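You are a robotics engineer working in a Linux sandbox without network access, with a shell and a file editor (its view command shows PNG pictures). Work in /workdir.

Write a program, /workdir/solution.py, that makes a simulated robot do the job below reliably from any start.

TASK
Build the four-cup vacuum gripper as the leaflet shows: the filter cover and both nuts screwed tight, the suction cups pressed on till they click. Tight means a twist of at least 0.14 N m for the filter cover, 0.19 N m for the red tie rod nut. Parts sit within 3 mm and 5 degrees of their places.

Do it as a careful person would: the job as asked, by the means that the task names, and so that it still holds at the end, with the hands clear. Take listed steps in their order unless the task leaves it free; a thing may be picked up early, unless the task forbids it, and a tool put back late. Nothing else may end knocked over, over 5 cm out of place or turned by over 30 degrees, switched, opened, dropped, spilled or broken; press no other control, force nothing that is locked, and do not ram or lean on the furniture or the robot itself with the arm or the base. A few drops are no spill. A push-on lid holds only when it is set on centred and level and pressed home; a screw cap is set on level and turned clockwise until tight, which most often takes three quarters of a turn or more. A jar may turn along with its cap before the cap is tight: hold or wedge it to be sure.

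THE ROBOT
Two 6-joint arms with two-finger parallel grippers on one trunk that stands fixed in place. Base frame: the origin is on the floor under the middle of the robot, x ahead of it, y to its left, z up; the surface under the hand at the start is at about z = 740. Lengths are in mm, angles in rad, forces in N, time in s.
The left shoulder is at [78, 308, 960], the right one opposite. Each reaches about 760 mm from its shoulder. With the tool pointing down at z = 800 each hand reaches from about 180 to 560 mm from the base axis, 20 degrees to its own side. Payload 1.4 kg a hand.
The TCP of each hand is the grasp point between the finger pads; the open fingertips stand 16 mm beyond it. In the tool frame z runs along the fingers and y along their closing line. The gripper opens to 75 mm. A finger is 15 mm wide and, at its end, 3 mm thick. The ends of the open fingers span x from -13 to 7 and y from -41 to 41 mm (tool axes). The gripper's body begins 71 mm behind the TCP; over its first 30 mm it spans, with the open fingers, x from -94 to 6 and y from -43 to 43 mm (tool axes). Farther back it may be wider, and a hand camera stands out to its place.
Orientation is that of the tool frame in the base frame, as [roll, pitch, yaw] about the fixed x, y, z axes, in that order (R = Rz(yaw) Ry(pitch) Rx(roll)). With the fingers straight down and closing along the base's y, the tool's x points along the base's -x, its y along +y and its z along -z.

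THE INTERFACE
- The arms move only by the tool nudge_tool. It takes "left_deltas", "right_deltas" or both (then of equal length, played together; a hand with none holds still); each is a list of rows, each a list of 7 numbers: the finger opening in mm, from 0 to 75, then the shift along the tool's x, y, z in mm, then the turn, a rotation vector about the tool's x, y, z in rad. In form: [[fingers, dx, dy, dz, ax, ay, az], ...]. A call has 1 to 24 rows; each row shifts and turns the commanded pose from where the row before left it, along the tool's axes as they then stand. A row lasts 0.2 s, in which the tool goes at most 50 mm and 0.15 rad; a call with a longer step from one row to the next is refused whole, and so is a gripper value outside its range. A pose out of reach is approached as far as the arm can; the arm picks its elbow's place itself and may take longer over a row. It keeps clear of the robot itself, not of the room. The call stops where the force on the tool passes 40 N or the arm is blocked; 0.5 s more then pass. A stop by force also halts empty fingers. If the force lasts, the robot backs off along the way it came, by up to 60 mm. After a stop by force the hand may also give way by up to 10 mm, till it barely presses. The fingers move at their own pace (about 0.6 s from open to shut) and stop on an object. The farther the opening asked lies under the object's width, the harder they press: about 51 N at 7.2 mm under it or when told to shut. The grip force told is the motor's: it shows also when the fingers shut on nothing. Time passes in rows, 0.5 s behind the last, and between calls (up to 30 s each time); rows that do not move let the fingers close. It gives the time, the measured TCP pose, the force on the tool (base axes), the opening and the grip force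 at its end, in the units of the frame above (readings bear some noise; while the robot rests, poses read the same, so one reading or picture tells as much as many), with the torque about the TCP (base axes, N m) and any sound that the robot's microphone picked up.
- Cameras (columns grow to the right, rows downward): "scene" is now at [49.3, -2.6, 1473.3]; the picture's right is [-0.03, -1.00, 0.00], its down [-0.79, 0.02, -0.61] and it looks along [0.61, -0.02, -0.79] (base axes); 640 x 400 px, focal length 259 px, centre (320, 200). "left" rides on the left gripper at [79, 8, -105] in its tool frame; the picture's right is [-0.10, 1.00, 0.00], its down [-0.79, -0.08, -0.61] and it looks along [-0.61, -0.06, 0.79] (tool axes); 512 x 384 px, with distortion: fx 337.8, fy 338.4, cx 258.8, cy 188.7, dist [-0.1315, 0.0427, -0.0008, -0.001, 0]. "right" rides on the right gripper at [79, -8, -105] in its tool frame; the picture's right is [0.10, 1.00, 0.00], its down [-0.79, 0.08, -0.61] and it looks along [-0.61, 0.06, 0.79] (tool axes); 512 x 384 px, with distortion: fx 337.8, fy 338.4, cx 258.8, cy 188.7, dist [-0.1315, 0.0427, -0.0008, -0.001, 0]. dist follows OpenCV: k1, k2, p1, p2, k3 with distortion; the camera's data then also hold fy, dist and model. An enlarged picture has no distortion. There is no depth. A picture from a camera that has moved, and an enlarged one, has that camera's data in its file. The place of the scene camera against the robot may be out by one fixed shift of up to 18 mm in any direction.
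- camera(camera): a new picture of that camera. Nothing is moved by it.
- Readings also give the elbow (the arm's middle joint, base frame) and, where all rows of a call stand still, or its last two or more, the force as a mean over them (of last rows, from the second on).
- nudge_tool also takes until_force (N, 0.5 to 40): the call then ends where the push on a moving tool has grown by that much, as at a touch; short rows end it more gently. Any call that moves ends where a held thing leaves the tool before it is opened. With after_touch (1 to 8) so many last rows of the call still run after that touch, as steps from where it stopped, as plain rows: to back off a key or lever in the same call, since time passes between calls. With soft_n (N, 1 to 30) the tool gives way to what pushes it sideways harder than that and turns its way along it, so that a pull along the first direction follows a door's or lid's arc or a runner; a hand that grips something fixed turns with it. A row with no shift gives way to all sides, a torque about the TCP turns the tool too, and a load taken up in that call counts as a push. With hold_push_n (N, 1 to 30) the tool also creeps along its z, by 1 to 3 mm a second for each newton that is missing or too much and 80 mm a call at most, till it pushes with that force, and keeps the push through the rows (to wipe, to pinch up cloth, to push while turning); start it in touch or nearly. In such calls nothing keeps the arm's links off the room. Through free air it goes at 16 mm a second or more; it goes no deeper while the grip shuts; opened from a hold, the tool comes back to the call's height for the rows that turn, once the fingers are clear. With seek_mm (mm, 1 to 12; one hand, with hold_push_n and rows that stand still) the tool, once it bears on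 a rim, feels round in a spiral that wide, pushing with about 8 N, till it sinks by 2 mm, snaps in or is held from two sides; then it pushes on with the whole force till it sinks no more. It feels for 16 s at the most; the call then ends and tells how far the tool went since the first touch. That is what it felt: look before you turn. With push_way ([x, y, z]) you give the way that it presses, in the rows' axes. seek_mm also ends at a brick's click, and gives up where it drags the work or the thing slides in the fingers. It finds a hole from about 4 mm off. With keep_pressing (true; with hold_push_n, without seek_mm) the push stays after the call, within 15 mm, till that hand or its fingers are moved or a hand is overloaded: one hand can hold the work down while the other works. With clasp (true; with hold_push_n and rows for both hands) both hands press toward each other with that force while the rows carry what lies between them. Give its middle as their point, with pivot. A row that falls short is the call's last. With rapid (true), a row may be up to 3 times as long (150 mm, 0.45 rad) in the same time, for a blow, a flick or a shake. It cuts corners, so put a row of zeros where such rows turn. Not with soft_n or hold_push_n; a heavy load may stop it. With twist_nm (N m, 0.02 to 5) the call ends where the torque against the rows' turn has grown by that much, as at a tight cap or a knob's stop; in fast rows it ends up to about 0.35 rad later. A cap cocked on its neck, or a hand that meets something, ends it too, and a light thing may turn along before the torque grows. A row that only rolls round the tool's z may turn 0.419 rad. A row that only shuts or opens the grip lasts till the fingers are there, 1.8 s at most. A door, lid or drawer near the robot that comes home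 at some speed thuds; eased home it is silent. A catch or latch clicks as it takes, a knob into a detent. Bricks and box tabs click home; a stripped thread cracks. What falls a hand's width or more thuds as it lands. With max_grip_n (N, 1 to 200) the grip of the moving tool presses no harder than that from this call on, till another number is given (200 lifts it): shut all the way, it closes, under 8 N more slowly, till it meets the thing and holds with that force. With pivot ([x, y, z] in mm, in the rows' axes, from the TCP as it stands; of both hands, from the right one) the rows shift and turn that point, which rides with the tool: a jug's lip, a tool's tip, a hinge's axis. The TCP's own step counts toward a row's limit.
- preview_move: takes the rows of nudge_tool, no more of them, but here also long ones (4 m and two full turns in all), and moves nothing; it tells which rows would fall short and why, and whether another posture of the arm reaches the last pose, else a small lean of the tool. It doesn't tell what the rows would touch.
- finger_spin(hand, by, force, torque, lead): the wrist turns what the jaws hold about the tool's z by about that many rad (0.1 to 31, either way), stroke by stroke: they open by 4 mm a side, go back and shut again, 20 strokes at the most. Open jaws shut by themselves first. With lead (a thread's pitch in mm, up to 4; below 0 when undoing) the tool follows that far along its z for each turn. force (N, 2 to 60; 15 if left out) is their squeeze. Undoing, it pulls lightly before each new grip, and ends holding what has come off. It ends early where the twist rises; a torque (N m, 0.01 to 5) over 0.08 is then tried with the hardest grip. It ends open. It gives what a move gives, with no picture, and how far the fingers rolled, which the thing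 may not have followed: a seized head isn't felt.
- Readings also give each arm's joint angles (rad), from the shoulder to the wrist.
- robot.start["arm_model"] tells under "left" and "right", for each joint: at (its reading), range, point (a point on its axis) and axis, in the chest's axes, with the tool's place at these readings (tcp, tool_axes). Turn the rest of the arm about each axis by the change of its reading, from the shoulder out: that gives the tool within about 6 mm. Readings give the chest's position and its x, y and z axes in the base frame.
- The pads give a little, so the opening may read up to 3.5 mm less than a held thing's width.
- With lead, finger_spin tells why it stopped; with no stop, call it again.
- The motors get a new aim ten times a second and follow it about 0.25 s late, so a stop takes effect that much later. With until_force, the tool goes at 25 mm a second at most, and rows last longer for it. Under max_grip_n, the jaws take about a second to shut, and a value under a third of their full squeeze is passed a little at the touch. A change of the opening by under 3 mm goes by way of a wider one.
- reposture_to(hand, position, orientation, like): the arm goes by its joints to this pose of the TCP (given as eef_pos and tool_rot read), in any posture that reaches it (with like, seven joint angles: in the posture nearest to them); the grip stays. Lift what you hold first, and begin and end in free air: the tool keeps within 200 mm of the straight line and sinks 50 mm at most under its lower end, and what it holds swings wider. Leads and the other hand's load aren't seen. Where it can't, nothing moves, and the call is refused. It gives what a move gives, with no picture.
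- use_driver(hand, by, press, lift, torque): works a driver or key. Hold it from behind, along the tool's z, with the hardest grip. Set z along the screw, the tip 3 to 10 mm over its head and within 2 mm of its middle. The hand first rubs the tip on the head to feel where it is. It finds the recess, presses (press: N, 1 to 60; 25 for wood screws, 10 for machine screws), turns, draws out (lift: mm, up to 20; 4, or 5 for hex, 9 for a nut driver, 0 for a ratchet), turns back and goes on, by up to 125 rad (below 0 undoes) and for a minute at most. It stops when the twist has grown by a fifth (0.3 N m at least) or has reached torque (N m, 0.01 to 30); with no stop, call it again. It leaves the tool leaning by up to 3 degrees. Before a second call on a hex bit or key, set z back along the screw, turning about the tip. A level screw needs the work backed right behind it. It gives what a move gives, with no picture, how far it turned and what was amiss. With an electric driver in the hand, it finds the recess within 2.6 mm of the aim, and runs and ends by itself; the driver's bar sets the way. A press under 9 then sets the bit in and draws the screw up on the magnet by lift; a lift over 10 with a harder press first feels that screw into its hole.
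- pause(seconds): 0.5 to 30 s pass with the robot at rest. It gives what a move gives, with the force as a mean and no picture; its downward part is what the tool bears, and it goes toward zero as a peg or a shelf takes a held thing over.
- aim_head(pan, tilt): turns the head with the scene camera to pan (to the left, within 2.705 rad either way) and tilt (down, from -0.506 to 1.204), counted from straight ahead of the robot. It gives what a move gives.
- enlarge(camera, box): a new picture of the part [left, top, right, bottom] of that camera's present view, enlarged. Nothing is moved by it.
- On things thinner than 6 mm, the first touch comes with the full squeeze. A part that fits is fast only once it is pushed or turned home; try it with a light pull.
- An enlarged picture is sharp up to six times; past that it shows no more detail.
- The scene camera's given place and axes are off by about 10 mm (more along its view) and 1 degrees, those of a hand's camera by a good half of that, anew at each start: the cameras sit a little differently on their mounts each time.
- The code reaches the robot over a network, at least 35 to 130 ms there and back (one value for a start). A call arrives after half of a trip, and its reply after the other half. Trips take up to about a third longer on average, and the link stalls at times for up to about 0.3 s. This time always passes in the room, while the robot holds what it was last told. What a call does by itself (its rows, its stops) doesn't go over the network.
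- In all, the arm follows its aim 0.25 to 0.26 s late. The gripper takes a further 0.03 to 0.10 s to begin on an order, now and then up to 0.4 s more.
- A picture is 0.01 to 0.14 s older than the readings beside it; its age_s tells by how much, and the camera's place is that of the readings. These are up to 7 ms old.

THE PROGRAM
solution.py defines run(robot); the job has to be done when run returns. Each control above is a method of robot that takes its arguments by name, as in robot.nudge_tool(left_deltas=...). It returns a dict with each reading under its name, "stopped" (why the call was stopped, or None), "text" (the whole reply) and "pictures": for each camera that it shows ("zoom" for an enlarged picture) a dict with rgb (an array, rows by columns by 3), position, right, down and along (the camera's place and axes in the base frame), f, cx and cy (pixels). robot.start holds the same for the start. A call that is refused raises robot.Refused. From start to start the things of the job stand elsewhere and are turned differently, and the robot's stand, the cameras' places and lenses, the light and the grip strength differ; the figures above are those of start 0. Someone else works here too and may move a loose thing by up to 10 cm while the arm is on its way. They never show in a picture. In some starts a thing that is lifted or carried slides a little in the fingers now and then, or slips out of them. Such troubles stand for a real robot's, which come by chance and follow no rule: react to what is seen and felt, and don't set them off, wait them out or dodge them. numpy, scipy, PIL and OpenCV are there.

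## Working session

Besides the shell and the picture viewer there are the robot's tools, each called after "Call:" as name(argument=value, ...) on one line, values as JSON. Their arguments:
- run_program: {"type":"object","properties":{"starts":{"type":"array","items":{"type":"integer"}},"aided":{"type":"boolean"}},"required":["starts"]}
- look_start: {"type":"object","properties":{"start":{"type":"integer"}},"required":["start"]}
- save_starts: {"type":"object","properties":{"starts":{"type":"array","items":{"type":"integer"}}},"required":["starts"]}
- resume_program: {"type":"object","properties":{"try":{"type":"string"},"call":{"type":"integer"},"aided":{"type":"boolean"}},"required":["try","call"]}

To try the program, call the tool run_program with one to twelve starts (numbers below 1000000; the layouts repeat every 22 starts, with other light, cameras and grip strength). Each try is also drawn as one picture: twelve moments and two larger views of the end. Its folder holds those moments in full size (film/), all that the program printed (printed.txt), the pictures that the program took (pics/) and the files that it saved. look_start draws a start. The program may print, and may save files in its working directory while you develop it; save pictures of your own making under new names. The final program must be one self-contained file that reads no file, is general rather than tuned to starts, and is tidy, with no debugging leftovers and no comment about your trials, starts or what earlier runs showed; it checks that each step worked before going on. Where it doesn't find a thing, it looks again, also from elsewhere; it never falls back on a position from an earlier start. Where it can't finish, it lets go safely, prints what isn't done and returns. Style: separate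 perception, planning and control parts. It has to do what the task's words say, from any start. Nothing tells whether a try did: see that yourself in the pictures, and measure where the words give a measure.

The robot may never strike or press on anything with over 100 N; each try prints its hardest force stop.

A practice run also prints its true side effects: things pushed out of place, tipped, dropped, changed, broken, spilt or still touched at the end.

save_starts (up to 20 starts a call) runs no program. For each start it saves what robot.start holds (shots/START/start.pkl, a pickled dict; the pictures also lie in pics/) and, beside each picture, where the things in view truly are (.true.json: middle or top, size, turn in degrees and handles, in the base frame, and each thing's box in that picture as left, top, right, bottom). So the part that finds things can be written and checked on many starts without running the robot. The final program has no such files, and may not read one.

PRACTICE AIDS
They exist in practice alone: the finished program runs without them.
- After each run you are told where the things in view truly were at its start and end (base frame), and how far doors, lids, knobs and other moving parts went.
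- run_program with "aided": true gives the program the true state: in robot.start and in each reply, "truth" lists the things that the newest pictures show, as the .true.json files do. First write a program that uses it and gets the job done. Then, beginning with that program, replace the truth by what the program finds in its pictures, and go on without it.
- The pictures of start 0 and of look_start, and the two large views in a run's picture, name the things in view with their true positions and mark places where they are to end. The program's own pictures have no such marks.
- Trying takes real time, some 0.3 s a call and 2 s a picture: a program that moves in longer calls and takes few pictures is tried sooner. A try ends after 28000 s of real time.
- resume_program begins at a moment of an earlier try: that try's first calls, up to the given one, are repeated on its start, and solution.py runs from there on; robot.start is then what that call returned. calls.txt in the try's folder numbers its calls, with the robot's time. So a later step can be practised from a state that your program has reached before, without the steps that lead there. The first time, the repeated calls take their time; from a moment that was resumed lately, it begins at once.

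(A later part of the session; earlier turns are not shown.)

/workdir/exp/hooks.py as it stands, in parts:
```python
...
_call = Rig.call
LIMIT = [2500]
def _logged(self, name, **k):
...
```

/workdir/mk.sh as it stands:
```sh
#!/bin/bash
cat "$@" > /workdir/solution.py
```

```bash
cd /workdir && cat src/h_plan.py
```

```text
# ======================================================================================
# Planning: room for the hand, grips, transfers and routes
# ======================================================================================

MARGINS = (2, 4, 7, 11, 16)
TIP, SHANK, BODY = range(3)
PLAIN, OFF_MIDDLE, ASKEW = range(3)
HEADROOM = vec(1.5, 3, 4)
SPARE_OPENING, ROOM_COST = (7, 11, 17), (0.6, 0.2, 0.0)
LEANS, FINE_LEANS = np.arange(-42, 73, 6) * RAD, np.arange(-42, 73, 3) * RAD
SKEWS, CANTS = np.arange(-45, 46, 15) * RAD, (0, -15, 15, -22, 22)
DIRECTIONS = np.arange(24) * 15 * RAD
SLANT_STEP, LONGEST_RUN = 3 * RAD, 10
HOLE_TOP = {CARRIER: 17.5, KEEPER: 8.0}
EASY_SLANT = {FLANGE: math.inf, SPRING: 22 * RAD}
SITE_AREA = np.array([(x * sx, y * sy, 0.6) for x, y in ((165, 50), (50, 80)) for sx in (1, -1) for sy in (1, -1)])
DETOURS = [(290, 100, 0.3), (330, 20, 0.3), (250, 190, 0.3), (400, 150, 0.7)]
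TRUNK_FRONT, TRUNK_TOP = 175.0, 860.0
TRAVEL_FLOOR, NO_LOAD = TABLE_Z + 68, np.zeros((0, 3))
HAND_BOXES = [((-96, -46, -101), (8, 46, -54)), ((-74, -30, -235), (-14, 30, -101)),
              ((-14, -12, -124), (80, 12, -112)), ((73, -22, -132), (92, 22, -103)), ((92, -22, -132), (102, 22, -122))]


@functools.lru_cache(maxsize=None)
def body_cloud(spacing):
    return np.concatenate([box_surface(low, high, spacing) for low, high in HAND_BOXES])


@functools.lru_cache(maxsize=None)
def hand_cloud(opening):
    """Points on the hand in the tool frame, and for each whether it belongs to a TIP, a SHANK or the BODY."""
    fingers = []
    for side in (-1, 1):
        sections = np.array(finger_sections(opening, side)[:3])
        for a, b, count, across in ((*sections[:2], 7, 4), (*sections[1:], 5, 7)):
            for near_inner, near_outer, far_outer, far_inner in np.linspace(a, b, count):
                fingers += [np.linspace(near_inner, far_inner, across), np.linspace(near_outer, far_outer, across)]
    fingers, body = np.concatenate(fingers), body_cloud(14)
    return np.r_[fingers, body], np.r_[np.where(fingers[:, 2] > -1, TIP, SHANK), np.full(len(body), BODY)]


def motor_cloud(hand, R, p, q):
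    """For a stack of tool poses, points on the underside of the motor that stands out from the wrist."""
    swing, pitch = -SIDE[hand] * q[:, 0], q[:, 1:4].sum(1) - math.pi
    along = np.c_[np.cos(swing) * np.cos(pitch), np.sin(swing) * np.cos(pitch), -np.sin(pitch)]
    middles = (R @ (-TOOL_OFFSET, 0, -TOOL_LENGTH) + p)[:, None] + vec(40, 75)[:, None] * along[:, None]
    shell = np.array([(0, 0, -34)] + [27 * heading(a) - 22 * UP for a in DIRECTIONS[::4]])
    return (middles[:, :, None] + shell).reshape(len(q), -1, 3)


def clears_trunk(hand, q):
    """For a stack of joint readings, whether the robot would let its hand go there; it keeps it well off its own body."""
    R, p = tool_poses(hand, q)
    points = hand_cloud(75)[0] @ R.transpose(0, 2, 1) + p[:, None]
    return ~((points[..., 0] < TRUNK_FRONT) & (points[..., 2] < TRUNK_TOP)).any(1)


class Relief:
    """The height of all that stands around, as seen from above, widened by each of the margins."""

    LOW, CELLS = vec(100, -800), (800, 1700)

    def __init__(self, things, pieces=()):
        pieces = list(pieces) + [thing.pose(piece) for thing in things for piece in thing.shape.pieces]
        self.layers = np.zeros((len(MARGINS), *self.CELLS), np.int16)
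        for piece in sorted(pieces, key=lambda corners: corners[:, 2].max()):
            hull = cv2.convexHull(np.round(16 * (piece[:, :2] - self.LOW)[:, ::-1]).astype(np.int32))
            height = round(10 * (piece[:, 2].max() - TABLE_Z))
            for layer, margin in zip(self.layers, MARGINS):
                cv2.fillConvexPoly(layer, hull, height, shift=4)
                cv2.polylines(layer, [hull], True, height, 2 * margin - 1, shift=4)

    def above(self, points, layer):
        """How high points are over what stands under them."""
        cells = np.clip(points[..., :2] - self.LOW + 0.5, 0, np.subtract(self.CELLS, 1)).astype(int)
        return points[..., 2] - TABLE_Z - self.layers[layer, cells[..., 0], cells[..., 1]] / 10

    def clearance(self, hand, R, p, q, opening, room):
        """For a stack of tool poses, by how much the hand could sink with margins to spare; room is 0, 1 or 2."""
        points, level = hand_cloud(round(opening))
        hand_gap = self.above(points @ R.transpose(0, 2, 1) + p[:, None], level + room) - HEADROOM[level]
        return np.minimum(hand_gap.min(1), self.above(motor_cloud(hand, R, p, q), -1).min(1) - HEADROOM[BODY])


@functools.lru_cache(maxsize=None)
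def own_relief(kind):
    thing = Thing(kind, Pose(None, (500, 0, TABLE_Z)))
    return thing.pose, Relief([thing])


def clears_itself(thing, R, p):
    """For a stack of tool poses, whether the body of the hand stays off the long thing that it holds."""
    pose, relief = own_relief(thing.kind)
    return relief.above((pose * thing.pose.inv())(body_cloud(9) @ R.transpose(0, 2, 1) + p[:, None]), 1).min(1) > 1


class Grip:
    """A tool pose at which a hand can take or leave a resting thing. Grips of the same channel whose slants
    are equal hold the thing in the same way; the slant is the angle between the fingers and its axis."""

    def __init__(self, thing, hand, hold, pose, opening, cost):
        self.thing, self.hand, self.channel, self.pose, self.opening, self.cost = thing, hand, (hand, hold.channel), pose, opening, cost
        self.slant = slant_of(pose.R.T @ thing.pose.axis)
        self.place = hold.place or thing.kind.grip_place(self.slant)


def slant_of(axis_in_tool):
    return math.atan2(-axis_in_tool[0], -axis_in_tool[2])


class Hold:
    """A way to hold a resting thing with the tool upright: the x of the fingers on the thing, their direction, the skew
    and the cant by which they turn and tilt the thing as they close, and the place that they grip if it is a shallow one."""

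    def __init__(self, channel, x, direction, skew=0.0, place=None, cant=0.0):
        self.channel, self.x, self.place = channel, x, place
        self.R, self.off_square = rot_z(direction + skew) @ rot_x(cant), abs(skew) + abs(cant)

    def cost(self, lean):
        shallow = 0.3 + 8 * lean ** 2 if self.place else 0.0
        return min((self.x / 30) ** 2, abs(self.x) / 40) + 2 * self.off_square + 0.5 * lean ** 2 + shallow


def holds_of(thing, daring):
    """The ways to hold a resting thing: PLAIN ones, those OFF_MIDDLE too, or even ASKEW."""
    def across(offsets):
        return [Hold(offset, sense * offset, thing.pose.yaw + (1 - sense) * math.pi / 2) for offset in offsets for sense in (1, -1)]

    if thing.kind is FLANGE:
        return across(range(-20, 21, 10)) + [Hold(f'neck {k % 12}', 0, thing.pose.yaw + turn, place=FLANGE_NECK)
                                                    for k, turn in enumerate(DIRECTIONS) if abs(math.sin(turn)) > 0.4]
    if not thing.kind.round:
        return across(range(-60, 61, 20) if daring else (-20, 0, 20))
    if thing.lying:
        return [Hold(0, 0, azimuth(thing.pose.axis) + turn, skew) for turn in (0, math.pi) for skew in (SKEWS if daring == ASKEW else [0.0])]
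    if daring != ASKEW:
        return [Hold(0, 0, direction) for direction in DIRECTIONS]
    return [Hold(0, 0, direction * RAD, cant=cant * RAD) for cant in CANTS for direction in range(0, 360, 10 if cant else 5)]


def other_way_round(thing):
    return thing.at(thing.pose * Pose(rot_y(math.pi), thing.kind.height * UP))


class Drag:
    """A level stroke of the shut fingers that are set into an end hole of a bar, and how the bar trails after them."""

    def __init__(self, bar, end, stroke):
        self.hole, self.stroke, self.bars = vec(end, 0, HOLE_TOP[bar.kind]), stroke, [bar]
        for step in [stroke / 8] * 8:
            pose = self.bars[-1].pose
            head, tail = pose((end, 0, 0)), pose((-0.6 * end, 0, 0))
            turn = azimuth(head + step - tail) - azimuth(head - tail)
            self.bars.append(bar.at(pose.turned_about(rot_z(turn), head).shifted(step)))


class Planner:
    """Answers questions of reach and room for the table as it stands."""

    def __init__(self, world, models, things):
        wall = world.table.frame(list(itertools.product((-400, 900), (-world.table.half - 5, -2000), (1000,))))
        trunk = np.array(list(itertools.product((0, 150), (-420, 420), (905,))))
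        kept_free = [] if world.site is None else [world.site(SITE_AREA)]
        self.world, self.models, self.things = world, models, things
        self.relief = Relief(things, [wall, trunk] + kept_free)

    def without(self, *things):
        left = [thing for thing in self.things if thing not in things]
        return self if len(left) == len(self.things) else Planner(self.world, self.models, left)

    def grips(self, thing, most_rise, lift=60.0, leans=LEANS, daring=PLAIN):
        """All grips on a resting thing from which the hand can rise by `lift`. It may have to stay higher
        than it should, by `most_rise` at the most."""
        tilt = np.eye(3) if thing.kind.round else turn_onto(UP, thing.pose.axis)
        holds = holds_of(thing, daring)
        leaning = np.array([tool_axes(0, lean) for lean in leans])
        R = np.concatenate([tilt @ hold.R @ leaning for hold in holds])
        holds, awkward = zip(*[(hold, hold.cost(lean)) for hold in holds for lean in leans])
        x, skews, heights, widths = np.transpose([(hold.x, hold.off_square, *(hold.place or thing.kind.grip_place(slant_of(axis))))
                                                  for hold, axis in zip(holds, thing.pose.axis @ R)])
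        widths = np.round(widths / np.cos(skews) + 20 * np.tan(skews), 1)
        p = thing.pose(np.c_[x, 0 * x, heights]) - R @ PAD
        found = []
        for hand, model in self.models.items():
            q = model.rough_joints(R, p)
            slack = np.minimum(joint_slack(q), joint_slack(model.rough_joints(R, p + lift * UP)))
            for width in set(widths):
                near = np.flatnonzero((slack > (0.02 if daring == ASKEW else 0.07)) & (widths == width))
                if len(near):
                    near = near[clears_trunk(hand, q[near]) & (thing.kind.round or clears_itself(thing, R[near], p[near]))]
                if not len(near):
                    continue
                openings = np.minimum(width + np.array(SPARE_OPENING), 75)
                rises = np.array([np.maximum(0, -self.relief.clearance(hand, R[near], p[near], q[near], opening, room))
                                  for room, opening in enumerate(openings)])
                costs = np.where(rises <= most_rise, np.array(ROOM_COST)[:, None] + 0.3 * rises / most_rise, np.inf)
                for k, room, cost, rise in zip(near, costs.argmin(0), costs.min(0), rises.T):
                    if np.isfinite(cost):
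                        found.append(Grip(thing, hand, holds[k], Pose(R[k], p[k] + rise[room] * UP), openings[room],
                                          cost + awkward[k] + 0.5 * ramp(slack[k], 0.4, 0.05) + self.bad_luck(hand, R[k], p[k])))
        return found

    def bad_luck(self, hand, R, p):
        """The extra cost of a grip that is like those with which a step has failed."""
        return 0.8 * sum(grip.hand == hand and norm(grip.pose.p - p) < 25 and np.trace(grip.pose.R.T @ R) > 2.85
                         for grip in self.world.failed_grips)

    def rise(self, hand, pose, opening):
        """How much higher than at this pose the hand has to stay."""
        q = self.models[hand].joints(pose)
        if joint_slack(q) < -0.05 or not clears_trunk(hand, q[None])[0]:
            return math.inf
        return max(0.0, -self.relief.clearance(hand, pose.R[None], pose.p[None], q[None], opening, 0)[0])

    def turning_range(self, thing, hand):
        """An unbroken run of upright grips on a seated screw part, in clockwise order."""
        grips = {round(azimuth(-grip.pose.R[:, 0]) / DIRECTIONS[1]) % len(DIRECTIONS): grip
                 for grip in self.grips(thing, 2.0, 40.0, [0.0]) if grip.hand == hand}
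        runs = [list(itertools.takewhile(bool, (grips.get((first - k) % len(DIRECTIONS)) for k in range(len(DIRECTIONS)))))
                for first in grips]
        run = max(runs, key=len, default=[])
        return run[max(0, len(run) - LONGEST_RUN) // 2:][:LONGEST_RUN]

    def seating_goals(self, seated, depth=0.0):
        """The grips with which a part can be put in its place, each with its cost and its tolerated tilt."""
        if seated.kind.torque:
            runs = [self.turning_range(seated, hand) for hand in self.models]
            return [(run[0], 4 / (len(run) - 1), SLANT_STEP) for run in runs if len(run) >= 4]
        return [(grip, grip.cost + (grip.slant / EASY_SLANT.get(seated.kind, 30 * RAD)) ** 2, SLANT_STEP)
                for grip in self.grips(seated, seated.kind.free_fall, depth + 45)]

    def resting_goals(self, kind):
        """As seating_goals, for putting a part down anywhere out of the way."""
        return [(grip, grip.cost + stopover_cost(stop), tolerated_tilt(stop))
                for stop in self.stopovers(kind) for grip in self.grips(stop, kind.grip_play, daring=OFF_MIDDLE)]

    def free_spots(self, radius):
        """Spots on the bare table, well apart and within easy reach, that have the most room around them."""
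        x, y = np.mgrid[0:Relief.CELLS[0]:5, 0:Relief.CELLS[1]:5]
        ground = np.dstack([x + Relief.LOW[0], y + Relief.LOW[1], np.full(x.shape, TABLE_Z)])
        room = 5 * cv2.distanceTransform((self.relief.layers[0, ::5, ::5] == 0).astype(np.uint8), cv2.DIST_L2, 5)
        worth = np.where(self.world.table.holds(ground, radius + 25) & (room > radius + 8), np.minimum(room, 110), -np.inf)
        reach = {hand: np.linalg.norm((ground - shoulder(hand))[..., :2], axis=-1) for hand in SIDE}
        spots = []
        for hands in [list(SIDE)] * 3 + [[hand] for hand in SIDE] * 2:
            score = worth - sum(np.maximum(0, np.abs(reach[hand] - 350) - 80) for hand in hands)
            if np.isfinite(score.max()):
                spots.append(ground[np.unravel_index(score.argmax(), score.shape)])
                worth[np.linalg.norm(ground - spots[-1], axis=-1) < 70] = -np.inf
        return spots

    def stopovers(self, kind):
        """The places and poses in which a part might be set down for a new grip."""
        if kind.round:
            return [Thing(kind, pose) for spot in self.free_spots(kind.height / 2 + 10)
                    for pose in [kind.upright(spot)] + [kind.lying(spot, yaw) for yaw in DIRECTIONS[::2]]]
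        spots = sorted((vec(x, y, TABLE_Z) for x in range(280, 561, 35) for y in range(-630, 631, 35)),
                       key=lambda spot: min(abs(norm((spot - shoulder(hand))[:2]) - 350) for hand in SIDE))
        return [thing for yaw in DIRECTIONS[:12] for side in SIDE.values() for thing in itertools.islice(
            filter(self.has_room, (Thing(kind, kind.upright(spot, yaw)) for spot in spots if side * spot[1] >= 0)), 1)]

    def has_room(self, thing):
        """Whether a long thing would rest on the bare table with some room around it."""
        points = thing.pose(footprint(thing.kind))
        return self.world.table.holds(points, 8).all() and self.relief.above(points, 3).min() > -0.5

    def taking_grips(self, thing, daring=PLAIN):
        ways = [thing, other_way_round(thing)] if thing.lying and thing.kind.reversible else [thing]
        play, leans = (thing.kind.grip_play + 1.5, FINE_LEANS) if daring else (thing.kind.grip_play, LEANS)
        planner = self.without(thing)
        return [grip for way in ways for grip in planner.grips(way, play, 60.0, leans, daring)]

    def grip_like(self, grip, thing):
        """The grip on a thing that has been seen anew that comes closest to an earlier one, or None."""
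        for daring in (PLAIN, ASKEW):
            alike = [(norm(other.pose.twist_to(grip.pose)[3:]) + 0.1 * other.cost, other) for other in self.taking_grips(thing, daring)
                     if other.channel == grip.channel and abs(wrap(other.slant - grip.slant)) < 4 * RAD
                     and norm(other.pose.twist_to(grip.pose)[3:]) < 0.3]
            if alike:
                return min(alike, key=lambda pair: pair[0])[1]
        return None

    def leaving_pose(self, load, grip):
        """The tool pose that sets a load down like the thing of a grip, and how much higher the hand has to stay."""
        righting = rotvec(turn_onto((grip.pose * load.pose).axis, grip.thing.pose.axis))
        ground = grip.thing.pose(load.shape.extremes)[:, 2].min()
        for share in (1.0, 0.6, 0.3, 0.0):
            pose = Pose(rot(share * righting) @ grip.pose.R, grip.pose.p)
            rest = load.at(pose * load.pose)
            pose = pose.shifted((grip.thing.middle - rest.middle) * (1, 1, 0) + (ground - rest.pose(load.shape.extremes)[:, 2].min()) * UP)
            rise = self.rise(grip.hand, pose, grip.opening)
            if rise < 2.0:
                break
        return (pose, rise) if rise < 15 else (grip.pose, 3.0)

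    def hindrance(self, things):
        """A part that can be set aside and stands close to one of the things; best one whose removal frees it."""
        world, pairs = self.world, []
        for thing, other in itertools.product(things, world.loose):
            gap = cdist(outline_of(thing)[:, :2], outline_of(other)[:, :2]).min()
            if other is not thing and gap < 170:
                frees = thing is not world.assembly and self.without(thing, other).taking_grips(thing, ASKEW)
                pairs.append((gap - 200 * bool(frees), other))
        for cost, other in sorted(pairs, key=lambda pair: pair[0]):
            planner = self if other.kind.round else self.without(other)
            if cost < 80 and planner.transfer([other], planner.resting_goals(other.kind)):
                return other
        return None

    def transfer(self, things, goals):
        """The first leg of the cheapest way to bring one of the things to one of the goals, by way of
        stopovers if need be: its cost, the thing, the grip that takes it and the grip that leaves it; or None."""
        def takes(daring):
            return [(thing, grip) for thing in things for grip in self.taking_grips(thing, daring)]

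        plain = takes(PLAIN)
        best = cheapest_leg(plain, goals)
        if not goals or best and best[0] < 1.3 + min(goal[1] for goal in goals):
            return best
        rests, leaves = self.resting_goals(things[0].kind), goals
        for _ in range(3):
            onward, remaining = onward_costs(leaves), collections.defaultdict(lambda: math.inf)
            for grip, _, _ in rests:
                remaining[grip.thing] = min(remaining[grip.thing], grip.cost + onward(grip)[0])
            leaves = goals + [(grip, cost + remaining[grip.thing], tilt) for grip, cost, tilt in rests]
        return cheapest_leg(plain, leaves) or cheapest_leg(takes(ASKEW), leaves)

    def drag(self, bar):
        """The first stroke of the best way, of one or two, to pull a bar within easy reach: the drag, the hand, and
        its pose at the start; or None."""
        @functools.lru_cache(maxsize=None)
        def start_of(drag):
            return min((start for hand in SIDE for start in self.drag_starts(drag, hand)), key=lambda start: start[0], default=None)

        def cost(way):
            return max(remoteness(way[-1].bars[-1]), 520) + sum(15 + norm(drag.stroke) / 10 for drag in way)

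        ways = [[first] + second for first in self.free_drags(bar) for second in [[]] + [[drag] for drag in self.free_drags(first.bars[-1])]]
        for way in sorted(ways, key=cost):
            if cost(way) < remoteness(bar) and all(map(start_of, way)):
                return (way[0], *start_of(way[0])[1:])
        return None

    def free_drags(self, bar):
        """The drags in which a bar trails behind the fingers, stays on the table and meets nothing."""
        def is_free(drag):
            points = np.array([each.pose(footprint(bar.kind)[::3]) for each in drag.bars[1:]])
            return self.world.table.holds(points, 10).all() and self.relief.above(points, 0).min() > -3

        return filter(is_free, (Drag(bar, end, length * heading(direction)) for end in STATIONS[2:] for direction in DIRECTIONS
                                for length in (70, 120, 170, 220) if end * bar.pose.R[:, 0] @ heading(direction) > -25))

    def drag_starts(self, drag, hand):
        """The tool poses, with their cost and the hand, from which a drag can be carried out."""
        directions, leans = np.transpose(list(itertools.product(DIRECTIONS, LEANS)))
        R = np.array([tool_axes(*angles) for angles in zip(directions, leans)])
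        corners = np.c_[np.where(leans > 0, FINGER[0][1], FINGER[0][2]), 0 * leans, np.full(len(R), FINGER[0][0])]
        p = drag.bars[0].pose(drag.hole) - np.einsum('kij,kj->ki', R, corners)
        fine, slack = np.arange(len(R)), np.full(len(R), math.inf)
        for share, lift in itertools.product(np.linspace(0, 1, 6), (3, 60)):
            moved = p[fine] + share * drag.stroke + lift * UP
            q = self.models[hand].rough_joints(R[fine], moved)
            slack[fine] = np.minimum(slack[fine], joint_slack(q))
            near = slack[fine] > 0.05
            if not near.any():
                return []
            fine = fine[near][clears_trunk(hand, q[near]) & (self.relief.clearance(hand, R[fine][near], moved[near], q[near], 0, 0) > 0)]
        return [(abs(abs(leans[k]) - 0.5) + ramp(slack[k], 0.4, 0.05), hand, Pose(R[k], p[k])) for k in fine]

    def ladder(self, hand, q):
        """Readings that lift the tool step by step: straight up, then drawing it in, and at last from the shoulder alone."""
        model, rungs = self.models[hand], [q]
        pose = model.tool(q)
        inward = unit((shoulder(hand) - pose.p) * (1, 1, 0))
        for lift in range(30, 271, 30):
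            tries = [model.joints(pose.shifted(lift * UP + back * inward)) for back in range(0, max(1, lift - 50), 15)]
            rungs += [q for q in tries if joint_slack(q) > 0][:1]
        while len(rungs) < 8:
            rungs.append(rungs[-1] - (0, 0.08, 0, 0, 0, 0))
        return rungs

    def is_clear(self, hand, start, end, opening, load, gap=12):
        """Whether the hand and the points of its load stay well clear on a straight line of the joints."""
        q = np.linspace(start, end, 2 + int(np.abs(end - start).max() / 0.04))
        R, p = self.models[hand].rough_tools(q)
        points = np.r_[hand_cloud(round(opening))[0], load] @ R.transpose(0, 2, 1) + p[:, None]
        points = np.concatenate([points, motor_cloud(hand, R, p, q)], axis=1)
        return points[..., 2].min() > TRAVEL_FLOOR and self.relief.above(points, -1).min() > gap and clears_trunk(hand, q).all()

    def route(self, hand, start, end, opening, load, detour=True):
        """Corners, as joint readings, of a way up from one place, across and down to another; or None."""
        def is_clear(a, b):
            return self.is_clear(hand, a, b, opening, load)

        up, down = self.ladder(hand, start), self.ladder(hand, end)
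        clear_up, clear_down = ([k for k, q in enumerate(rungs) if is_clear(q, q)] for rungs in (up, down))
        for i, j in sorted(itertools.product(clear_up, clear_down), key=sum):
            if is_clear(up[i], down[j]):
                return [up[1:i + 1], [down[j]], down[:j][::-1]]
        swings = -SIDE[hand] * vec((start[0] + end[0]) / 2, start[0], end[0])
        for swing, (reach, height, lean) in itertools.product(swings, DETOURS * detour):
            via = self.models[hand].joints(Pose(tool_axes(swing, lean), shoulder(hand) + reach * heading(swing) + height * UP))
            out = self.route(hand, start, via, opening, load, False)
            back = out and self.route(hand, via, end, opening, load, False)
            if back:
                return out + back
        return None


def outline_of(thing):
    """Points that cover a thing as seen from above."""
    return thing.pose(np.concatenate(thing.shape.pieces) if thing.kind.round else footprint(thing.kind))


def remoteness(bar):
    """The distance of a bar from the nearer shoulder, and more if it lies crosswise."""
    sights = [(bar.middle - shoulder(hand)) * (1, 1, 0) for hand in SIDE]
    return min(norm(sight) + 170 * (unit(sight) @ bar.pose.R[:, 1]) ** 2 for sight in sights)


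def stopover_cost(thing):
    return 1.0 + (0.5 if thing.lying else thing.kind.topple_cost)


def tolerated_tilt(thing):
    """How far from its resting pose a part may be tilted as it is let go."""
    return 27 * RAD if thing.lying else thing.kind.steadiness


def onward_costs(leaves):
    """From (grip, cost, tolerated tilt) of the ways to leave a part, a function that gives the cost of the
    best of them, and its grip, for a part that has been taken with some grip."""
    table, turn = {}, round(2 * math.pi / SLANT_STEP)
    for grip, cost, tolerance in leaves:
        most = round(tolerance / SLANT_STEP)
        for off in range(-most, most + 1):
            key = grip.channel, (round(grip.slant / SLANT_STEP) + off) % turn
            total = cost + 0.6 * (off / max(most, 1)) ** 2
            if total < table.get(key, (math.inf,))[0]:
                table[key] = total, grip
    return lambda grip: table.get((grip.channel, round(grip.slant / SLANT_STEP) % turn), (math.inf, None))


def cheapest_leg(takes, leaves):
    onward = onward_costs(leaves)
    legs = [(grip.cost + onward(grip)[0], thing, grip, onward(grip)[1]) for thing, grip in takes if onward(grip)[1]]
    return min(legs, key=lambda leg: leg[0], default=None)


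def building_sites(world, models):
    """Poses of the flange at which the arms can screw on it, best first, with the loose parts in the way of each."""
    fixed = Planner(world, models, world.boards + [world.leaflet])
    outlines = [outline_of(part) for part in world.loose]
    sites = []
    for x, y, yaw in itertools.product(range(300, 441, 10), range(-140, 141, 10), range(60, 121, 10)):
        flange = Thing(FLANGE, Pose(rot_z(yaw * RAD), (x, y, TABLE_Z)))
        reaches = [sorted(norm((flange.pose((along, 0, 0)) - shoulder(hand))[:2]) for hand in SIDE) for along in (-ROD_X, 0, ROD_X)]
        if max(reach[0] for reach in reaches) > 445 or not fixed.has_room(flange):
            continue
        gaps = []
        for outline in outlines:
            local = np.abs(flange.pose.inv()(outline)[:, :2])
            gaps.append(min(np.linalg.norm(np.maximum(local - (135, 24), 0), axis=1).min(), np.hypot(*local.T).min() - 45))
        cost = sum((1.5 + part.kind.topple_cost + 3 * (not part.kind.round)) if gap < 28 else 0.8 * ramp(gap, 80, 28)
                   for part, gap in zip(world.loose, gaps))
        cost += sum(ramp(near, 400, 445) + ramp(far, 440, 600) for near, far in reaches) + abs(yaw - 90) / 60
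        sites.append((cost, flange, [part for part, gap in zip(world.loose, gaps) if gap < 28]))
    return sorted(sites, key=lambda site: site[0])


def viewpoints(planner, hand, landmarks, count):
    """Joint readings, as unlike each other as can be, at which the hand's camera looks at one of the landmarks."""
    model, gaze, found = planner.models[hand], unit((-0.45, 0, 0.9)), []
    for landmark, direction, lean, distance in itertools.product(landmarks, DIRECTIONS, (-0.4, -0.1, 0.2, 0.5), (280, 340)):
        R = tool_axes(direction, lean)
        pose = Pose(R, landmark - R @ (distance * gaze + model.mount.p))
        q = model.joints(pose)
        if joint_slack(q) > 0.15 and pose.p[2] > TABLE_Z + 130 and planner.is_clear(hand, q, q, 75, NO_LOAD, 40):
            found.append(q)
    found = np.array(found).reshape(-1, 6)
    weighted, chosen = found * (2, 1, 1, 1, 1.5, 0.6), []
    apart = -np.linalg.norm(weighted - weighted.mean(0), axis=1)
    for k in range(min(count, len(found))):
        chosen.append(apart.argmax())
        apart = np.linalg.norm(weighted[:, None] - weighted[chosen], axis=2).min(1)
    return found[chosen]
```

```bash
cd /workdir && cat src/c_parts.py src/g_world.py
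```

```text
# ======================================================================================
# The kit: its parts, its two boards, the places of the leaflet, and the robot's hand
# ======================================================================================

TABLE_Z = 740.0
ROD_X, ROD_TOP, STATIONS = 80.0, 112.0, (-40.0, 40.0, -120.0, 120.0)
BOARD_SIZE, BOARD_TOP = vec(280, 240), 8.0


class Kind:
    """A sort of thing; a round one has its foot at the origin and its axis along z.

    grip         (z, width) of the place where it is held from its top; side_grip, low_grip: from its side, from its foot
    grip_play    how far above that place the fingers may hold it
    free_fall    how far above its seat it may be let go
    waist        (z, height above the ground, tilt) of the point that it rests about when it lies on its side
    steadiness   how far it may be tilted and still settle upright
    torque       the twist from which on it counts as tight, if it has a thread
    squeeze      the force that it is held with
    weight       in N, where it bends the arm
    """

    def __init__(self, name, shape, material, grip=None, waist=None, reversible=False, low_grip=None, side_grip=None,
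                 grip_play=3.5, free_fall=3.5, steadiness=12, torque=0.0, squeeze=20.0, weight=0.0):
        self.name, self.shape, self.material, self.waist, self.reversible = name, shape, material, waist, reversible
        self.grip, self.side_grip, self.low_grip = grip, side_grip or grip, low_grip or side_grip or grip
        self.grip_play, self.free_fall = grip_play, free_fall
        self.steadiness, self.topple_cost, self.torque = steadiness * RAD, 0.5 * (steadiness < 5), torque
        self.squeeze, self.weight = squeeze, weight
        self.height = float(shape.extremes[:, 2].max())

    @property
    def round(self):
        return self.waist is not None

    def grip_place(self, slant):
        """Where it is held by fingers at this angle to its axis."""
        return self.grip if abs(slant) < 57 * RAD else self.side_grip if abs(slant) < 117 * RAD else self.low_grip

    def upright(self, spot, yaw=0.0):
        return Pose(rot_z(yaw), spot)

    def inverted(self, spot):
        return Pose(rot_y(math.pi), spot + self.height * UP)

    def lying(self, spot, yaw):
        z, height, tilt = self.waist
        R = rot_z(yaw) @ rot_y(tilt * RAD)
        return Pose(R, spot + height * UP - z * R[:, 2])


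def flange_shape():
    plate = [(88 + 12 * math.cos(a), 13 + 12 * math.sin(a)) for a in np.linspace(0, 90, 5) * RAD]
    quarter = plate + [(52 * math.cos(a), 52 * math.sin(a)) for a in np.linspace(28.7, 90, 9) * RAD]
    half = quarter + [(-x, y) for x, y in quarter[-2::-1]]
    rim = half + [(-x, -y) for x, y in half]
    shape = Shape().block([(sx * x, sy * y, z) for x, y in plate for sx in (1, -1) for sy in (1, -1) for z in (0, 12)], METAL)
    shape.lathe([(52, 0), (52, 12), (0, 12)], METAL, smooth=(0, 1)).box(72, 38, 12, 28, BLUE)
    shape.lines += [((*a, z), (*b, z)) for a, b in zip(rim, rim[1:] + rim[:1]) for z in (0, 12)]
    shape.lathe([(11.8, 28), (11.8, 34), (10.2, 34), (9, 32.7), (9, 28.1, HOLE), (0, 28.1, HOLE)], BRASS, smooth=(2, 4))
    for x in (-ROD_X, ROD_X):
        shape.lathe([(4, 12), (4, 101), (4.3, 101), (4.3, 110.5), (3, ROD_TOP), (0, ROD_TOP)], MIRROR, (x, 0), smooth=(1, 2, 3))
    for at in itertools.product((-25, 25), (-35, 35)):
        shape.lathe([(3.5, 12), (2.1, 14), (0, 14)], HOLE, at, smooth=(1,))
    return shape


def carrier_shape():
    shape = Shape().box(270, 32, 0, 10, BLACK)
    for x in (-ROD_X, ROD_X):
        shape.lathe([(11, 10), (11, 36), (4.6, 36), (0, 36)], BLACK, (x, 0))
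    for x in STATIONS:
        shape.lathe([(6.45, 10), (6.45, 17.5), (5.6, 17.5), (4.35, 16.1), (0, 16, HOLE)], BRASS, (x, 0), smooth=(2,))
    return shape


def keeper_shape():
    shape = Shape().box(270, 28, 0, 8, METAL)
    for x in (-ROD_X, ROD_X) + STATIONS:
        shape.bore(x, 6.8 if x in STATIONS else 4.7, 8)
    return shape


def board_shape(material, pegs, sockets=()):
    shape = Shape().box(*BOARD_SIZE, 0, BOARD_TOP, material)
    for x, y, radius, top in pegs:
        shape.lathe([(radius, BOARD_TOP), (radius, top), (0, top)], METAL, (x, y))
    for at in sockets:
        shape.lathe([(9.5, BOARD_TOP), (9.5, 26), (4.5, 26), (0, 26, HOLE)], METAL, at)
    return shape


def leaflet_shape():
    sheet = Pose(rot_y(25 * RAD))([(0, -212, 1), (0, 212, 1), (0, 212, 305), (0, -212, 305)])
    shape = Shape().block(np.r_[sheet, sheet + (3, 0, -1)], PAPER)
    shape.lines += [(sheet[k - 1], sheet[k]) for k in range(4)]
    return shape


PEG_ROWS = (-87, -29, 29, 87)
BOARDS = [Kind('green board', board_shape(GREEN, [(100, -80, 3.3, 22), (40, -80, 3.3, 22), (-20, -80, 3.3, 18)]), GREEN),
          Kind('beige board', board_shape(BEIGE, [(35, y, 6, 13) for y in PEG_ROWS] + [(-30, y, 3, 14) for y in PEG_ROWS]
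                                          + [(-92, y, 3.3, 18) for y in (-40, 40)], [(100, y) for y in PEG_ROWS]), BEIGE)]
LEAFLET = Kind('leaflet', leaflet_shape(), PAPER)
FLANGE = Kind('flange', flange_shape(), BLUE, (23, 38), steadiness=3, squeeze=60.0, weight=6.9)
FLANGE_NECK = (35, 23.6)
CARRIER = Kind('carrier bar', carrier_shape(), BLACK, (7, 32), grip_play=4, free_fall=5, steadiness=3, squeeze=60.0, weight=1.3)
KEEPER = Kind('keeper bar', keeper_shape(), METAL, (7, 28), grip_play=4, free_fall=5, steadiness=3, squeeze=60.0, weight=0.8)
FILTER = Kind('filter element', Shape().lathe(
    [(0, 0, HOLE), (4, 0, HOLE), (7.7, 0), (7.7, 2), (8.35, 2), (8.35, 24), (7.7, 24), (7.7, 26), (4, 26), (0, 26, HOLE)],
    WHITE, smooth=(3, 4, 5, 6)), WHITE, (22, 16.2), (13, 8.2, 90), reversible=True)
COVER = Kind('filter cover', Shape().lathe(
    [(0, 0), (12.4, 0, HOLE), (15.5, 0), (15.5, 3), (15.9, 3), (15.9, 18.5), (15.5, 18.5), (15.3, 21), (13.5, 23.5), (0, 23.5)],
    BRASS, smooth=(3, 4, 5, 6, 7)), BRASS, (15, 31.5), (11, 15.8, 90), torque=0.14)
SPACER = Kind('spacer', Shape().lathe(
    [(0, 0), (4.5, 0, HOLE), (10.9, 0), (10.9, 44, MIRROR), (5.75, 44), (4.5, 42.9), (0, 42.9, HOLE)],
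    METAL), METAL, (36, 21.6), (22, 10.9, 90), reversible=True, free_fall=20, steadiness=6)
SPRING = Kind('spring', Shape().lathe(
    [(6.95, 1), (8.7, 1), (8.7, 19), (6.95, 19), (6.95, 1)], WIRE, smooth=(0, 4)), WIRE, (13, 17.4), (10, 8.7, 90), reversible=True, squeeze=45.0)
PLUNGER = Kind('plunger', Shape().lathe(
    [(0, 0), (4, 0, MIRROR), (4, 32.2, MIRROR), (10, 32.2), (10, 37.3), (6, 37.3), (6, 50.9), (4.65, 52.4),
     (3.5, 52.4), (3.5, 59.2), (2.3, 60.5), (0, 60.5)], BRASS), BRASS, (34.7, 20), (34.5, 10.2, 85), steadiness=3, squeeze=45.0)
NUT = Kind('nut', Shape().lathe(
    [(0, 0), (4.3, 0, HOLE), (9, 0), (9, 3), (7.5, 3), (7.5, 18.7), (12.8, 18.7), (12.8, 30.2), (12, 31), (0, 31)],
    RED, smooth=(7,)), RED, (25, 25.2), (19, 12.7, 85), low_grip=(3, 18), torque=0.19)
CUP = Kind('suction cup', Shape().lathe(
    [(0, 0), (3.7, 0, HOLE), (9, 0), (9, 10.2), (8, 11.2), (13.5, 15), (8.1, 18), (16, 23.9), (15.7, 25), (0, 23)],
    TEAL, smooth=(4, 6)), TEAL, (21, 32), (15, 12.9, 72), low_grip=(13.5, 27))


class Slot:
    """The place of one part in the frame of the flange, and the height from which on it is a close fit.
    A part that has slid down a rod or snapped on is captive: it cannot fall off."""

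    def __init__(self, kind, x, z, mouth):
        self.kind, self.at, self.depth, self.captive = kind, vec(x, 0, z), mouth - z, mouth >= ROD_TOP


SLOTS = ([Slot(FILTER, 0, 20, 34), Slot(COVER, 0, 28, 34)]
         + [Slot(SPACER, x, 12, ROD_TOP) for x in (-ROD_X, ROD_X)] + [Slot(CARRIER, 0, 56, ROD_TOP)]
         + [Slot(SPRING, x, 66, 73.5) for x in STATIONS] + [Slot(PLUNGER, x, 53.3, 73.5) for x in STATIONS]
         + [Slot(KEEPER, 0, 92, ROD_TOP)] + [Slot(NUT, x, 100, ROD_TOP) for x in (-ROD_X, ROD_X)]
         + [Slot(CUP, x, 105.7, 113.8) for x in STATIONS])

PAD = vec(-1, 0, 9.5)

# Sections through a finger, in the tool frame: z, near x, far x, thickness, and how far the inner
# face falls back at the near and at the far edge.
FINGER = [(16, 6, -6.7, 2.8, 0, 0), (-11, 6.1, -28.9, 7.6, 0, 0.7), (-44.5, 6.3, -60.6, 21.7, 2, 3.2),
          (-52, 7, -96, 27, 2.5, 4), (-72, 7, -96, 27, 2.5, 4)]


def nominal_mount(hand):
    s = SIDE[hand]
    axes = np.array([[-0.097 * s, 0.995, 0], [-0.787, -0.077 * s, -0.612], [-0.609, -0.06 * s, 0.791]])
    return Pose(Rotation.from_matrix(axes.T).as_matrix(), (79, 8 * s, -105))


def finger_sections(opening, side, margin=0.0):
    return [[(x, side * (opening / 2 + y), z + margin)
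             for x, y in ((near + margin, inner - margin), (near + margin, thick + margin),
                          (far - margin, thick + margin), (far - margin, back - margin))]
            for z, near, far, thick, inner, back in FINGER]


def finger_shape(opening, sections=3, margin=0.0):
    """Both fingers in the tool frame, with those of their edges that stand out in the hand's picture."""
    shape = Shape()
    for side in (-1, 1):
        corners = finger_sections(opening, side, margin)[:sections]
        for a, b in zip(corners, corners[1:]):
            shape.block(a + b, BLACK)
            shape.lines += [(a[1], b[1]), (a[3], b[3])]
        shape.lines += [(corners[0][0], corners[0][1]), (corners[0][0], corners[0][3])]
    return shape


def hand_shape(opening, margin):
    """All of the hand that hides things from its camera."""
    rack = list(itertools.product((-96, 7 + margin), (-70, 70), (-59 + margin, -90)))
    return finger_shape(opening, len(FINGER), margin).block(rack, BLACK)


# ======================================================================================
# Perception: the state of the table
# ======================================================================================

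ROUND_KINDS = (FILTER, COVER, SPACER, SPRING, PLUNGER, NUT, CUP)
TABLE_POINTS = np.array([(x, y, TABLE_Z) for x in range(280, 700, 15) for y in range(-600, 700, 15)], float)


class Setback(Exception):
    """A step did not work out; it may be tried again."""


class Impasse(Exception):
    """A step has been tried often enough."""


class World:
    """What is known of the table: its top, the leaflet, the boards, the assembly and the loose parts."""

    def __init__(self):
        self.table, self.leaflet, self.scene_pose = None, None, None
        self.boards, self.loose, self.seen_close, self.filled, self.site = [], [], [], {}, None
        self.assembly, self.carried, self.failed_grips = Thing(FLANGE, Pose(None, TABLE_Z * UP)), False, []

    def things(self, *without):
        standing = self.boards + [self.leaflet] + [self.assembly] * (not self.carried) + self.loose
        return [thing for thing in standing if thing not in without]

    def bodies(self, *without):
        return bodies_of(self.things(*without))

    def wanted(self, kind):
        return sum(slot.kind is kind and slot not in self.filled for slot in SLOTS)

    def fill(self, slot, height=0.0):
        """Enters a part as being in its place, so far over its seat."""
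        self.filled[slot] = height
        self.assembly = self.assembly_without(None)

    def vacate(self, slot):
        self.filled.pop(slot, None)
        self.assembly = self.assembly_without(None)

    def assembly_without(self, slot):
        shape = Shape().join(FLANGE.shape, (0, 0, 0))
        for other, over in self.filled.items():
            if other is not slot:
                shape.join(other.kind.shape, other.at + over * UP)
        return Thing(FLANGE, self.assembly.pose, shape)

    def seat(self, slot):
        return Thing(slot.kind, self.assembly.pose * Pose(None, slot.at))

    def forget(self, thing):
        self.loose = [other for other in self.loose if other is not thing]

    def remove(self, thing):
        self.forget(thing)
        self.carried = thing is self.assembly

    def add(self, thing):
        if thing.kind is FLANGE:
            self.assembly, self.carried = thing.at(Pose(rot_z(thing.pose.yaw), (*thing.pose.p[:2], TABLE_Z))), False
            return self.assembly
        self.loose.append(thing)
        self.seen_close.append(thing)
        return thing

    def replace(self, old, new):
        self.remove(old)
        return self.add(new)

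    def read(self, picture, pose):
        """Finds everything anew in a picture of the whole table. What a hand has seen from close by is kept,
        and so is what was known before and may only be hidden now."""
        view = View(picture, self.scene_pose or pose)
        view = View(picture, view.pose, table_balance(view, TABLE_POINTS))
        table = self.table or Table(view)
        evidence = Evidence(view, 4, [], table)
        leaflet = self.leaflet or best_match(evidence, Thing(LEAFLET, Pose()), [
            table.frame * Pose(rot_z(yaw * RAD), (450, 0, 0)) for yaw in range(-20, 21, 5)], 120)
        boards = [find_large(evidence, Thing(kind, Pose(None, TABLE_Z * UP)), np.arange(-48, 49, 6) * RAD, 1)
                  for kind in BOARDS]
        if leaflet:
            evidence.paint(leaflet.body)
        assembly = find_large(evidence, self.assembly, self.assembly.pose.yaw + np.arange(-90, 90, 6) * RAD)
        if None in boards + [assembly, leaflet]:
            raise Setback('the flange, a board or the leaflet is not in view')
        if self.scene_pose is None:
            start = view.pose
            for _ in range(2):
                view.pose = level_camera(view, boards + [assembly])
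            foot = view.on_level(View(picture, start).project(leaflet.pose.p), TABLE_Z)
            self.leaflet = refined(view, leaflet.at(Pose(leaflet.pose.R, foot)))
            self.scene_pose, self.table, self.boards, self.assembly = view.pose, Table(view), boards, assembly
        else:
            self.boards, self.assembly = [refined(view, board) for board in boards], refined(view, assembly)
        former, self.carried = self.loose, False
        self.loose = [thing for thing in former if thing in self.seen_close]
        evidence = Evidence(view, 4, self.bodies(), self.table)
        for kind in (CARRIER, KEEPER):
            bar = self.missing(kind) and find_large(evidence, Thing(kind, Pose(None, (TABLE_Z + 6) * UP)), np.arange(0, 180, 6) * RAD)
            if bar:
                self.loose.append(sight_bar(evidence, bar, self.bodies(), self.boards, 0.5).thing)
                evidence.paint(self.loose[-1].body)
        self.add_round_parts(view, 0.5)
        for thing in former:
            if self.missing(thing.kind) and all(norm(thing.middle - other.middle) > 15 for other in self.loose):
                self.loose.append(thing)
        return view

    def parts(self, kind):
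        return [thing for thing in self.loose if thing.kind is kind]

    def missing(self, kind):
        return self.wanted(kind) - len(self.parts(kind))

    def add_round_parts(self, view, height_error):
        """Enters the likeliest of the parts in a view that are still missing."""
        kinds = [kind for kind in ROUND_KINDS if self.missing(kind)]
        evidence = Evidence(view, 2, self.bodies(), self.table)
        for sighting in find_round_parts(evidence, kinds, self.bodies(), self.boards, height_error):
            if self.missing(sighting.thing.kind):
                self.loose.append(sighting.thing)


def sight_part(view, thing, world):
    """The sighting of a thing in a close view of the place where it should be; a round one may have tipped over."""
    others = world.bodies(thing)
    evidence = Evidence(view, 2 ** max(1, round(math.log2(view.scale(thing.middle) / 0.9))), others)
    guess = thing.at(evidence.match(*thing.body, 15)[2])
    if thing.kind in (CARRIER, KEEPER):
        return sight_bar(evidence, guess, others, world.boards, 1.5)
    guesses = [guess]
    if thing.kind.round:
        other = explain_blob(evidence, view.project(guess.middle), [thing.kind], others, world.boards, 1.0)
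        guesses += [other.thing] if other else []
    return max((Sighting(guess, evidence, others, 1.0, (16, 8, 6, 4, 3, 2, 2)) for guess in guesses), key=lambda s: s.worth)


def sight_assembly(view, assembly, others):
    """The fit of the assembly to a view; whatever is amiss with the model of the arm becomes part of its pose."""
    near = fit_edges([view], [assembly.body], others, (12, 8, 6, 4, 3, 2, 2), pose_prior((3, 3, 0.8), (0.004, 0.004, 0.02)))
    far = fit_edges([view], [assembly.body], others, (32, 32, 24, 16, 12, 8, 6, 4, 3, 2, 2), pose_prior((8, 8, 0.8), (0.004, 0.004, 0.1)))
    return far if far.support > near.support + 0.03 else near


def sight_load(view, held, tool, others):
    """The pose of a part that is pinched between the fingers, and the share of its edges that agree. Rings
    are easily taken for one another, so shifts are tried first. A spring shows too little of its height and tilt."""
    shift, turn = ((0.8, 0.3, 0.1), vec(0.002, 0.003, 0.002)) if held.kind is SPRING else ((0.8, 0.4, 0.8), vec(0.03, 0.04, 0.01))

    def fitted(pose, reaches, prior):
        fit = fit_edges([view], [(held.shape, pose)], others, reaches, prior, tool(PAD))
        return fit.motion * pose, fit.support

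    tries = [fitted(held.pose.shifted(x * tool.R[:, 0]), (8, 6, 4, 3), pose_prior(shift, turn / 4, tool.R))
             for x in (0, -1.2, 1.2, -2.4, 2.4, -3.6, 3.6)]
    pose = max(tries, key=lambda t: t[1] - 0.005 * norm(t[0].p - held.pose.p))[0]
    near = fitted(pose, (4, 3, 2, 2), pose_prior(shift, turn, tool.R))
    tilts = (0, -12, 12, -24, 24) if near[1] < 0.55 and held.kind is not SPRING else (0,)
    far = max((fitted(held.pose.turned_about(rot(tilt * RAD * tool.R[:, 1]), tool(PAD)), (32, 24, 16, 12, 8, 6, 4, 3, 2, 2),
                      0.2 * pose_prior(shift, turn, tool.R)) for tilt in tilts), key=lambda t: t[1])
    return far if far[1] > near[1] + 0.05 + 0.1 * (angle_between(far[0].axis, held.pose.axis) > 6 * RAD) else near


def sight_height(view, seated, others, most):
    """How far over its seat a part is seen, and the share of its edges that agree with that."""
    prior, tries = pose_prior((0.4, 0.4, 1.5), (0.01, 0.01, 0.01)), []
    for height in np.arange(0, most, 2.5):
        pose = seated.pose.shifted(height * UP)
        fit = fit_edges([view], [(seated.shape, pose)], others, (6, 4, 3, 2), prior)
        tries.append(((fit.motion * pose).p[2] - seated.pose.p[2], fit.support))
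    return max(tries, key=lambda t: t[1])
```

```bash
cd /workdir && sleep 150; cut -c1-330 tmp/m1.txt tmp/m2.txt
```

```text
0 left 0 sim 933 cpu 13 legs 27 maxcost 2.4 | SITE [300.  20. 740.] 90 ['filter cover', 'spring']
1 left 0 sim 991 cpu 14 legs 28 maxcost 3.5 | SITE [380. 120. 740.] 80 ['spacer', 'spacer']
2 left 0 sim 959 cpu 14 legs 29 maxcost 2.2 | SITE [350.  30. 740.] 60 ['filter cover']
3 left 0 sim 945 cpu 13 legs 27 maxcost 2.2 | SITE [350. -20. 740.] 70 ['nut', 'spring']
4 left 0 sim 1011 cpu 15 legs 30 maxcost 5.3 | SITE [380.  20. 740.] 90 ['suction cup', 'spacer', 'spring']
5 left 0 sim 906 cpu 11 legs 25 maxcost 1.5 | SITE [410.  50. 740.] 90 []
6 left 0 sim 916 cpu 11 legs 25 maxcost 2.3 | SITE [410. 140. 740.] 70 ['plunger']
7 left 0 sim 971 cpu 14 legs 27 maxcost 2.0 | SITE [340. 130. 740.] 70 []
8 left 0 sim 961 cpu 15 legs 28 maxcost 3.5 | SITE [320.  60. 740.] 80 ['suction cup', 'suction cup']
9 left 0 sim 1026 cpu 18 legs 30 maxcost 3.1 | SITE [350.  60. 740.] 70 ['filter cover', 'nut']
10 left 0 sim 867 cpu 9 legs 23 maxcost 1.0 | SITE [380. 140. 740.] 100 ['nut']
11 left 0 sim 936 cpu 14 legs 27 maxcost 2.4 | SITE [320. 110. 740.] 80 ['suction cup']
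12 left 0 sim 1021 cpu 15 legs 29 maxcost 2.2 | SITE [360. 120. 740.] 70 []
13 left 0 sim 928 cpu 13 legs 26 maxcost 3.8 | SITE [310.  70. 740.] 70 ['spacer']
14 left 0 sim 964 cpu 14 legs 27 maxcost 2.6 | SITE [380. -90. 740.] 120 ['suction cup']
15 left 0 sim 1105 cpu 16 legs 31 maxcost 3.3 | SITE [400.  90. 740.] 60 ['suction cup', 'filter cover', 'spacer']
16 left 0 sim 1068 cpu 17 legs 30 maxcost 3.4 | SITE [410. 140. 740.] 80 []
17 left 0 sim 916 cpu 12 legs 25 maxcost 2.5 | SITE [380. -20. 740.] 110 ['spacer']
18 left 0 sim 947 cpu 12 legs 26 maxcost 2.4 | SITE [370. 100. 740.] 90 ['filter cover']
19 left 0 sim 967 cpu 13 legs 27 maxcost 3.4 | SITE [330.  80. 740.] 60 ['nut', 'spring']
```

```bash
cd /workdir && sed -i 's/^LIMIT = \[2500\]/LIMIT = [2900]/' exp/hooks.py && ./mk.sh src/*.py exp/hooks.py && rm -rf tmp/src_025 && cp -r src tmp/src_025 && ./py -c "import solution"
```

```text
(no output)
```

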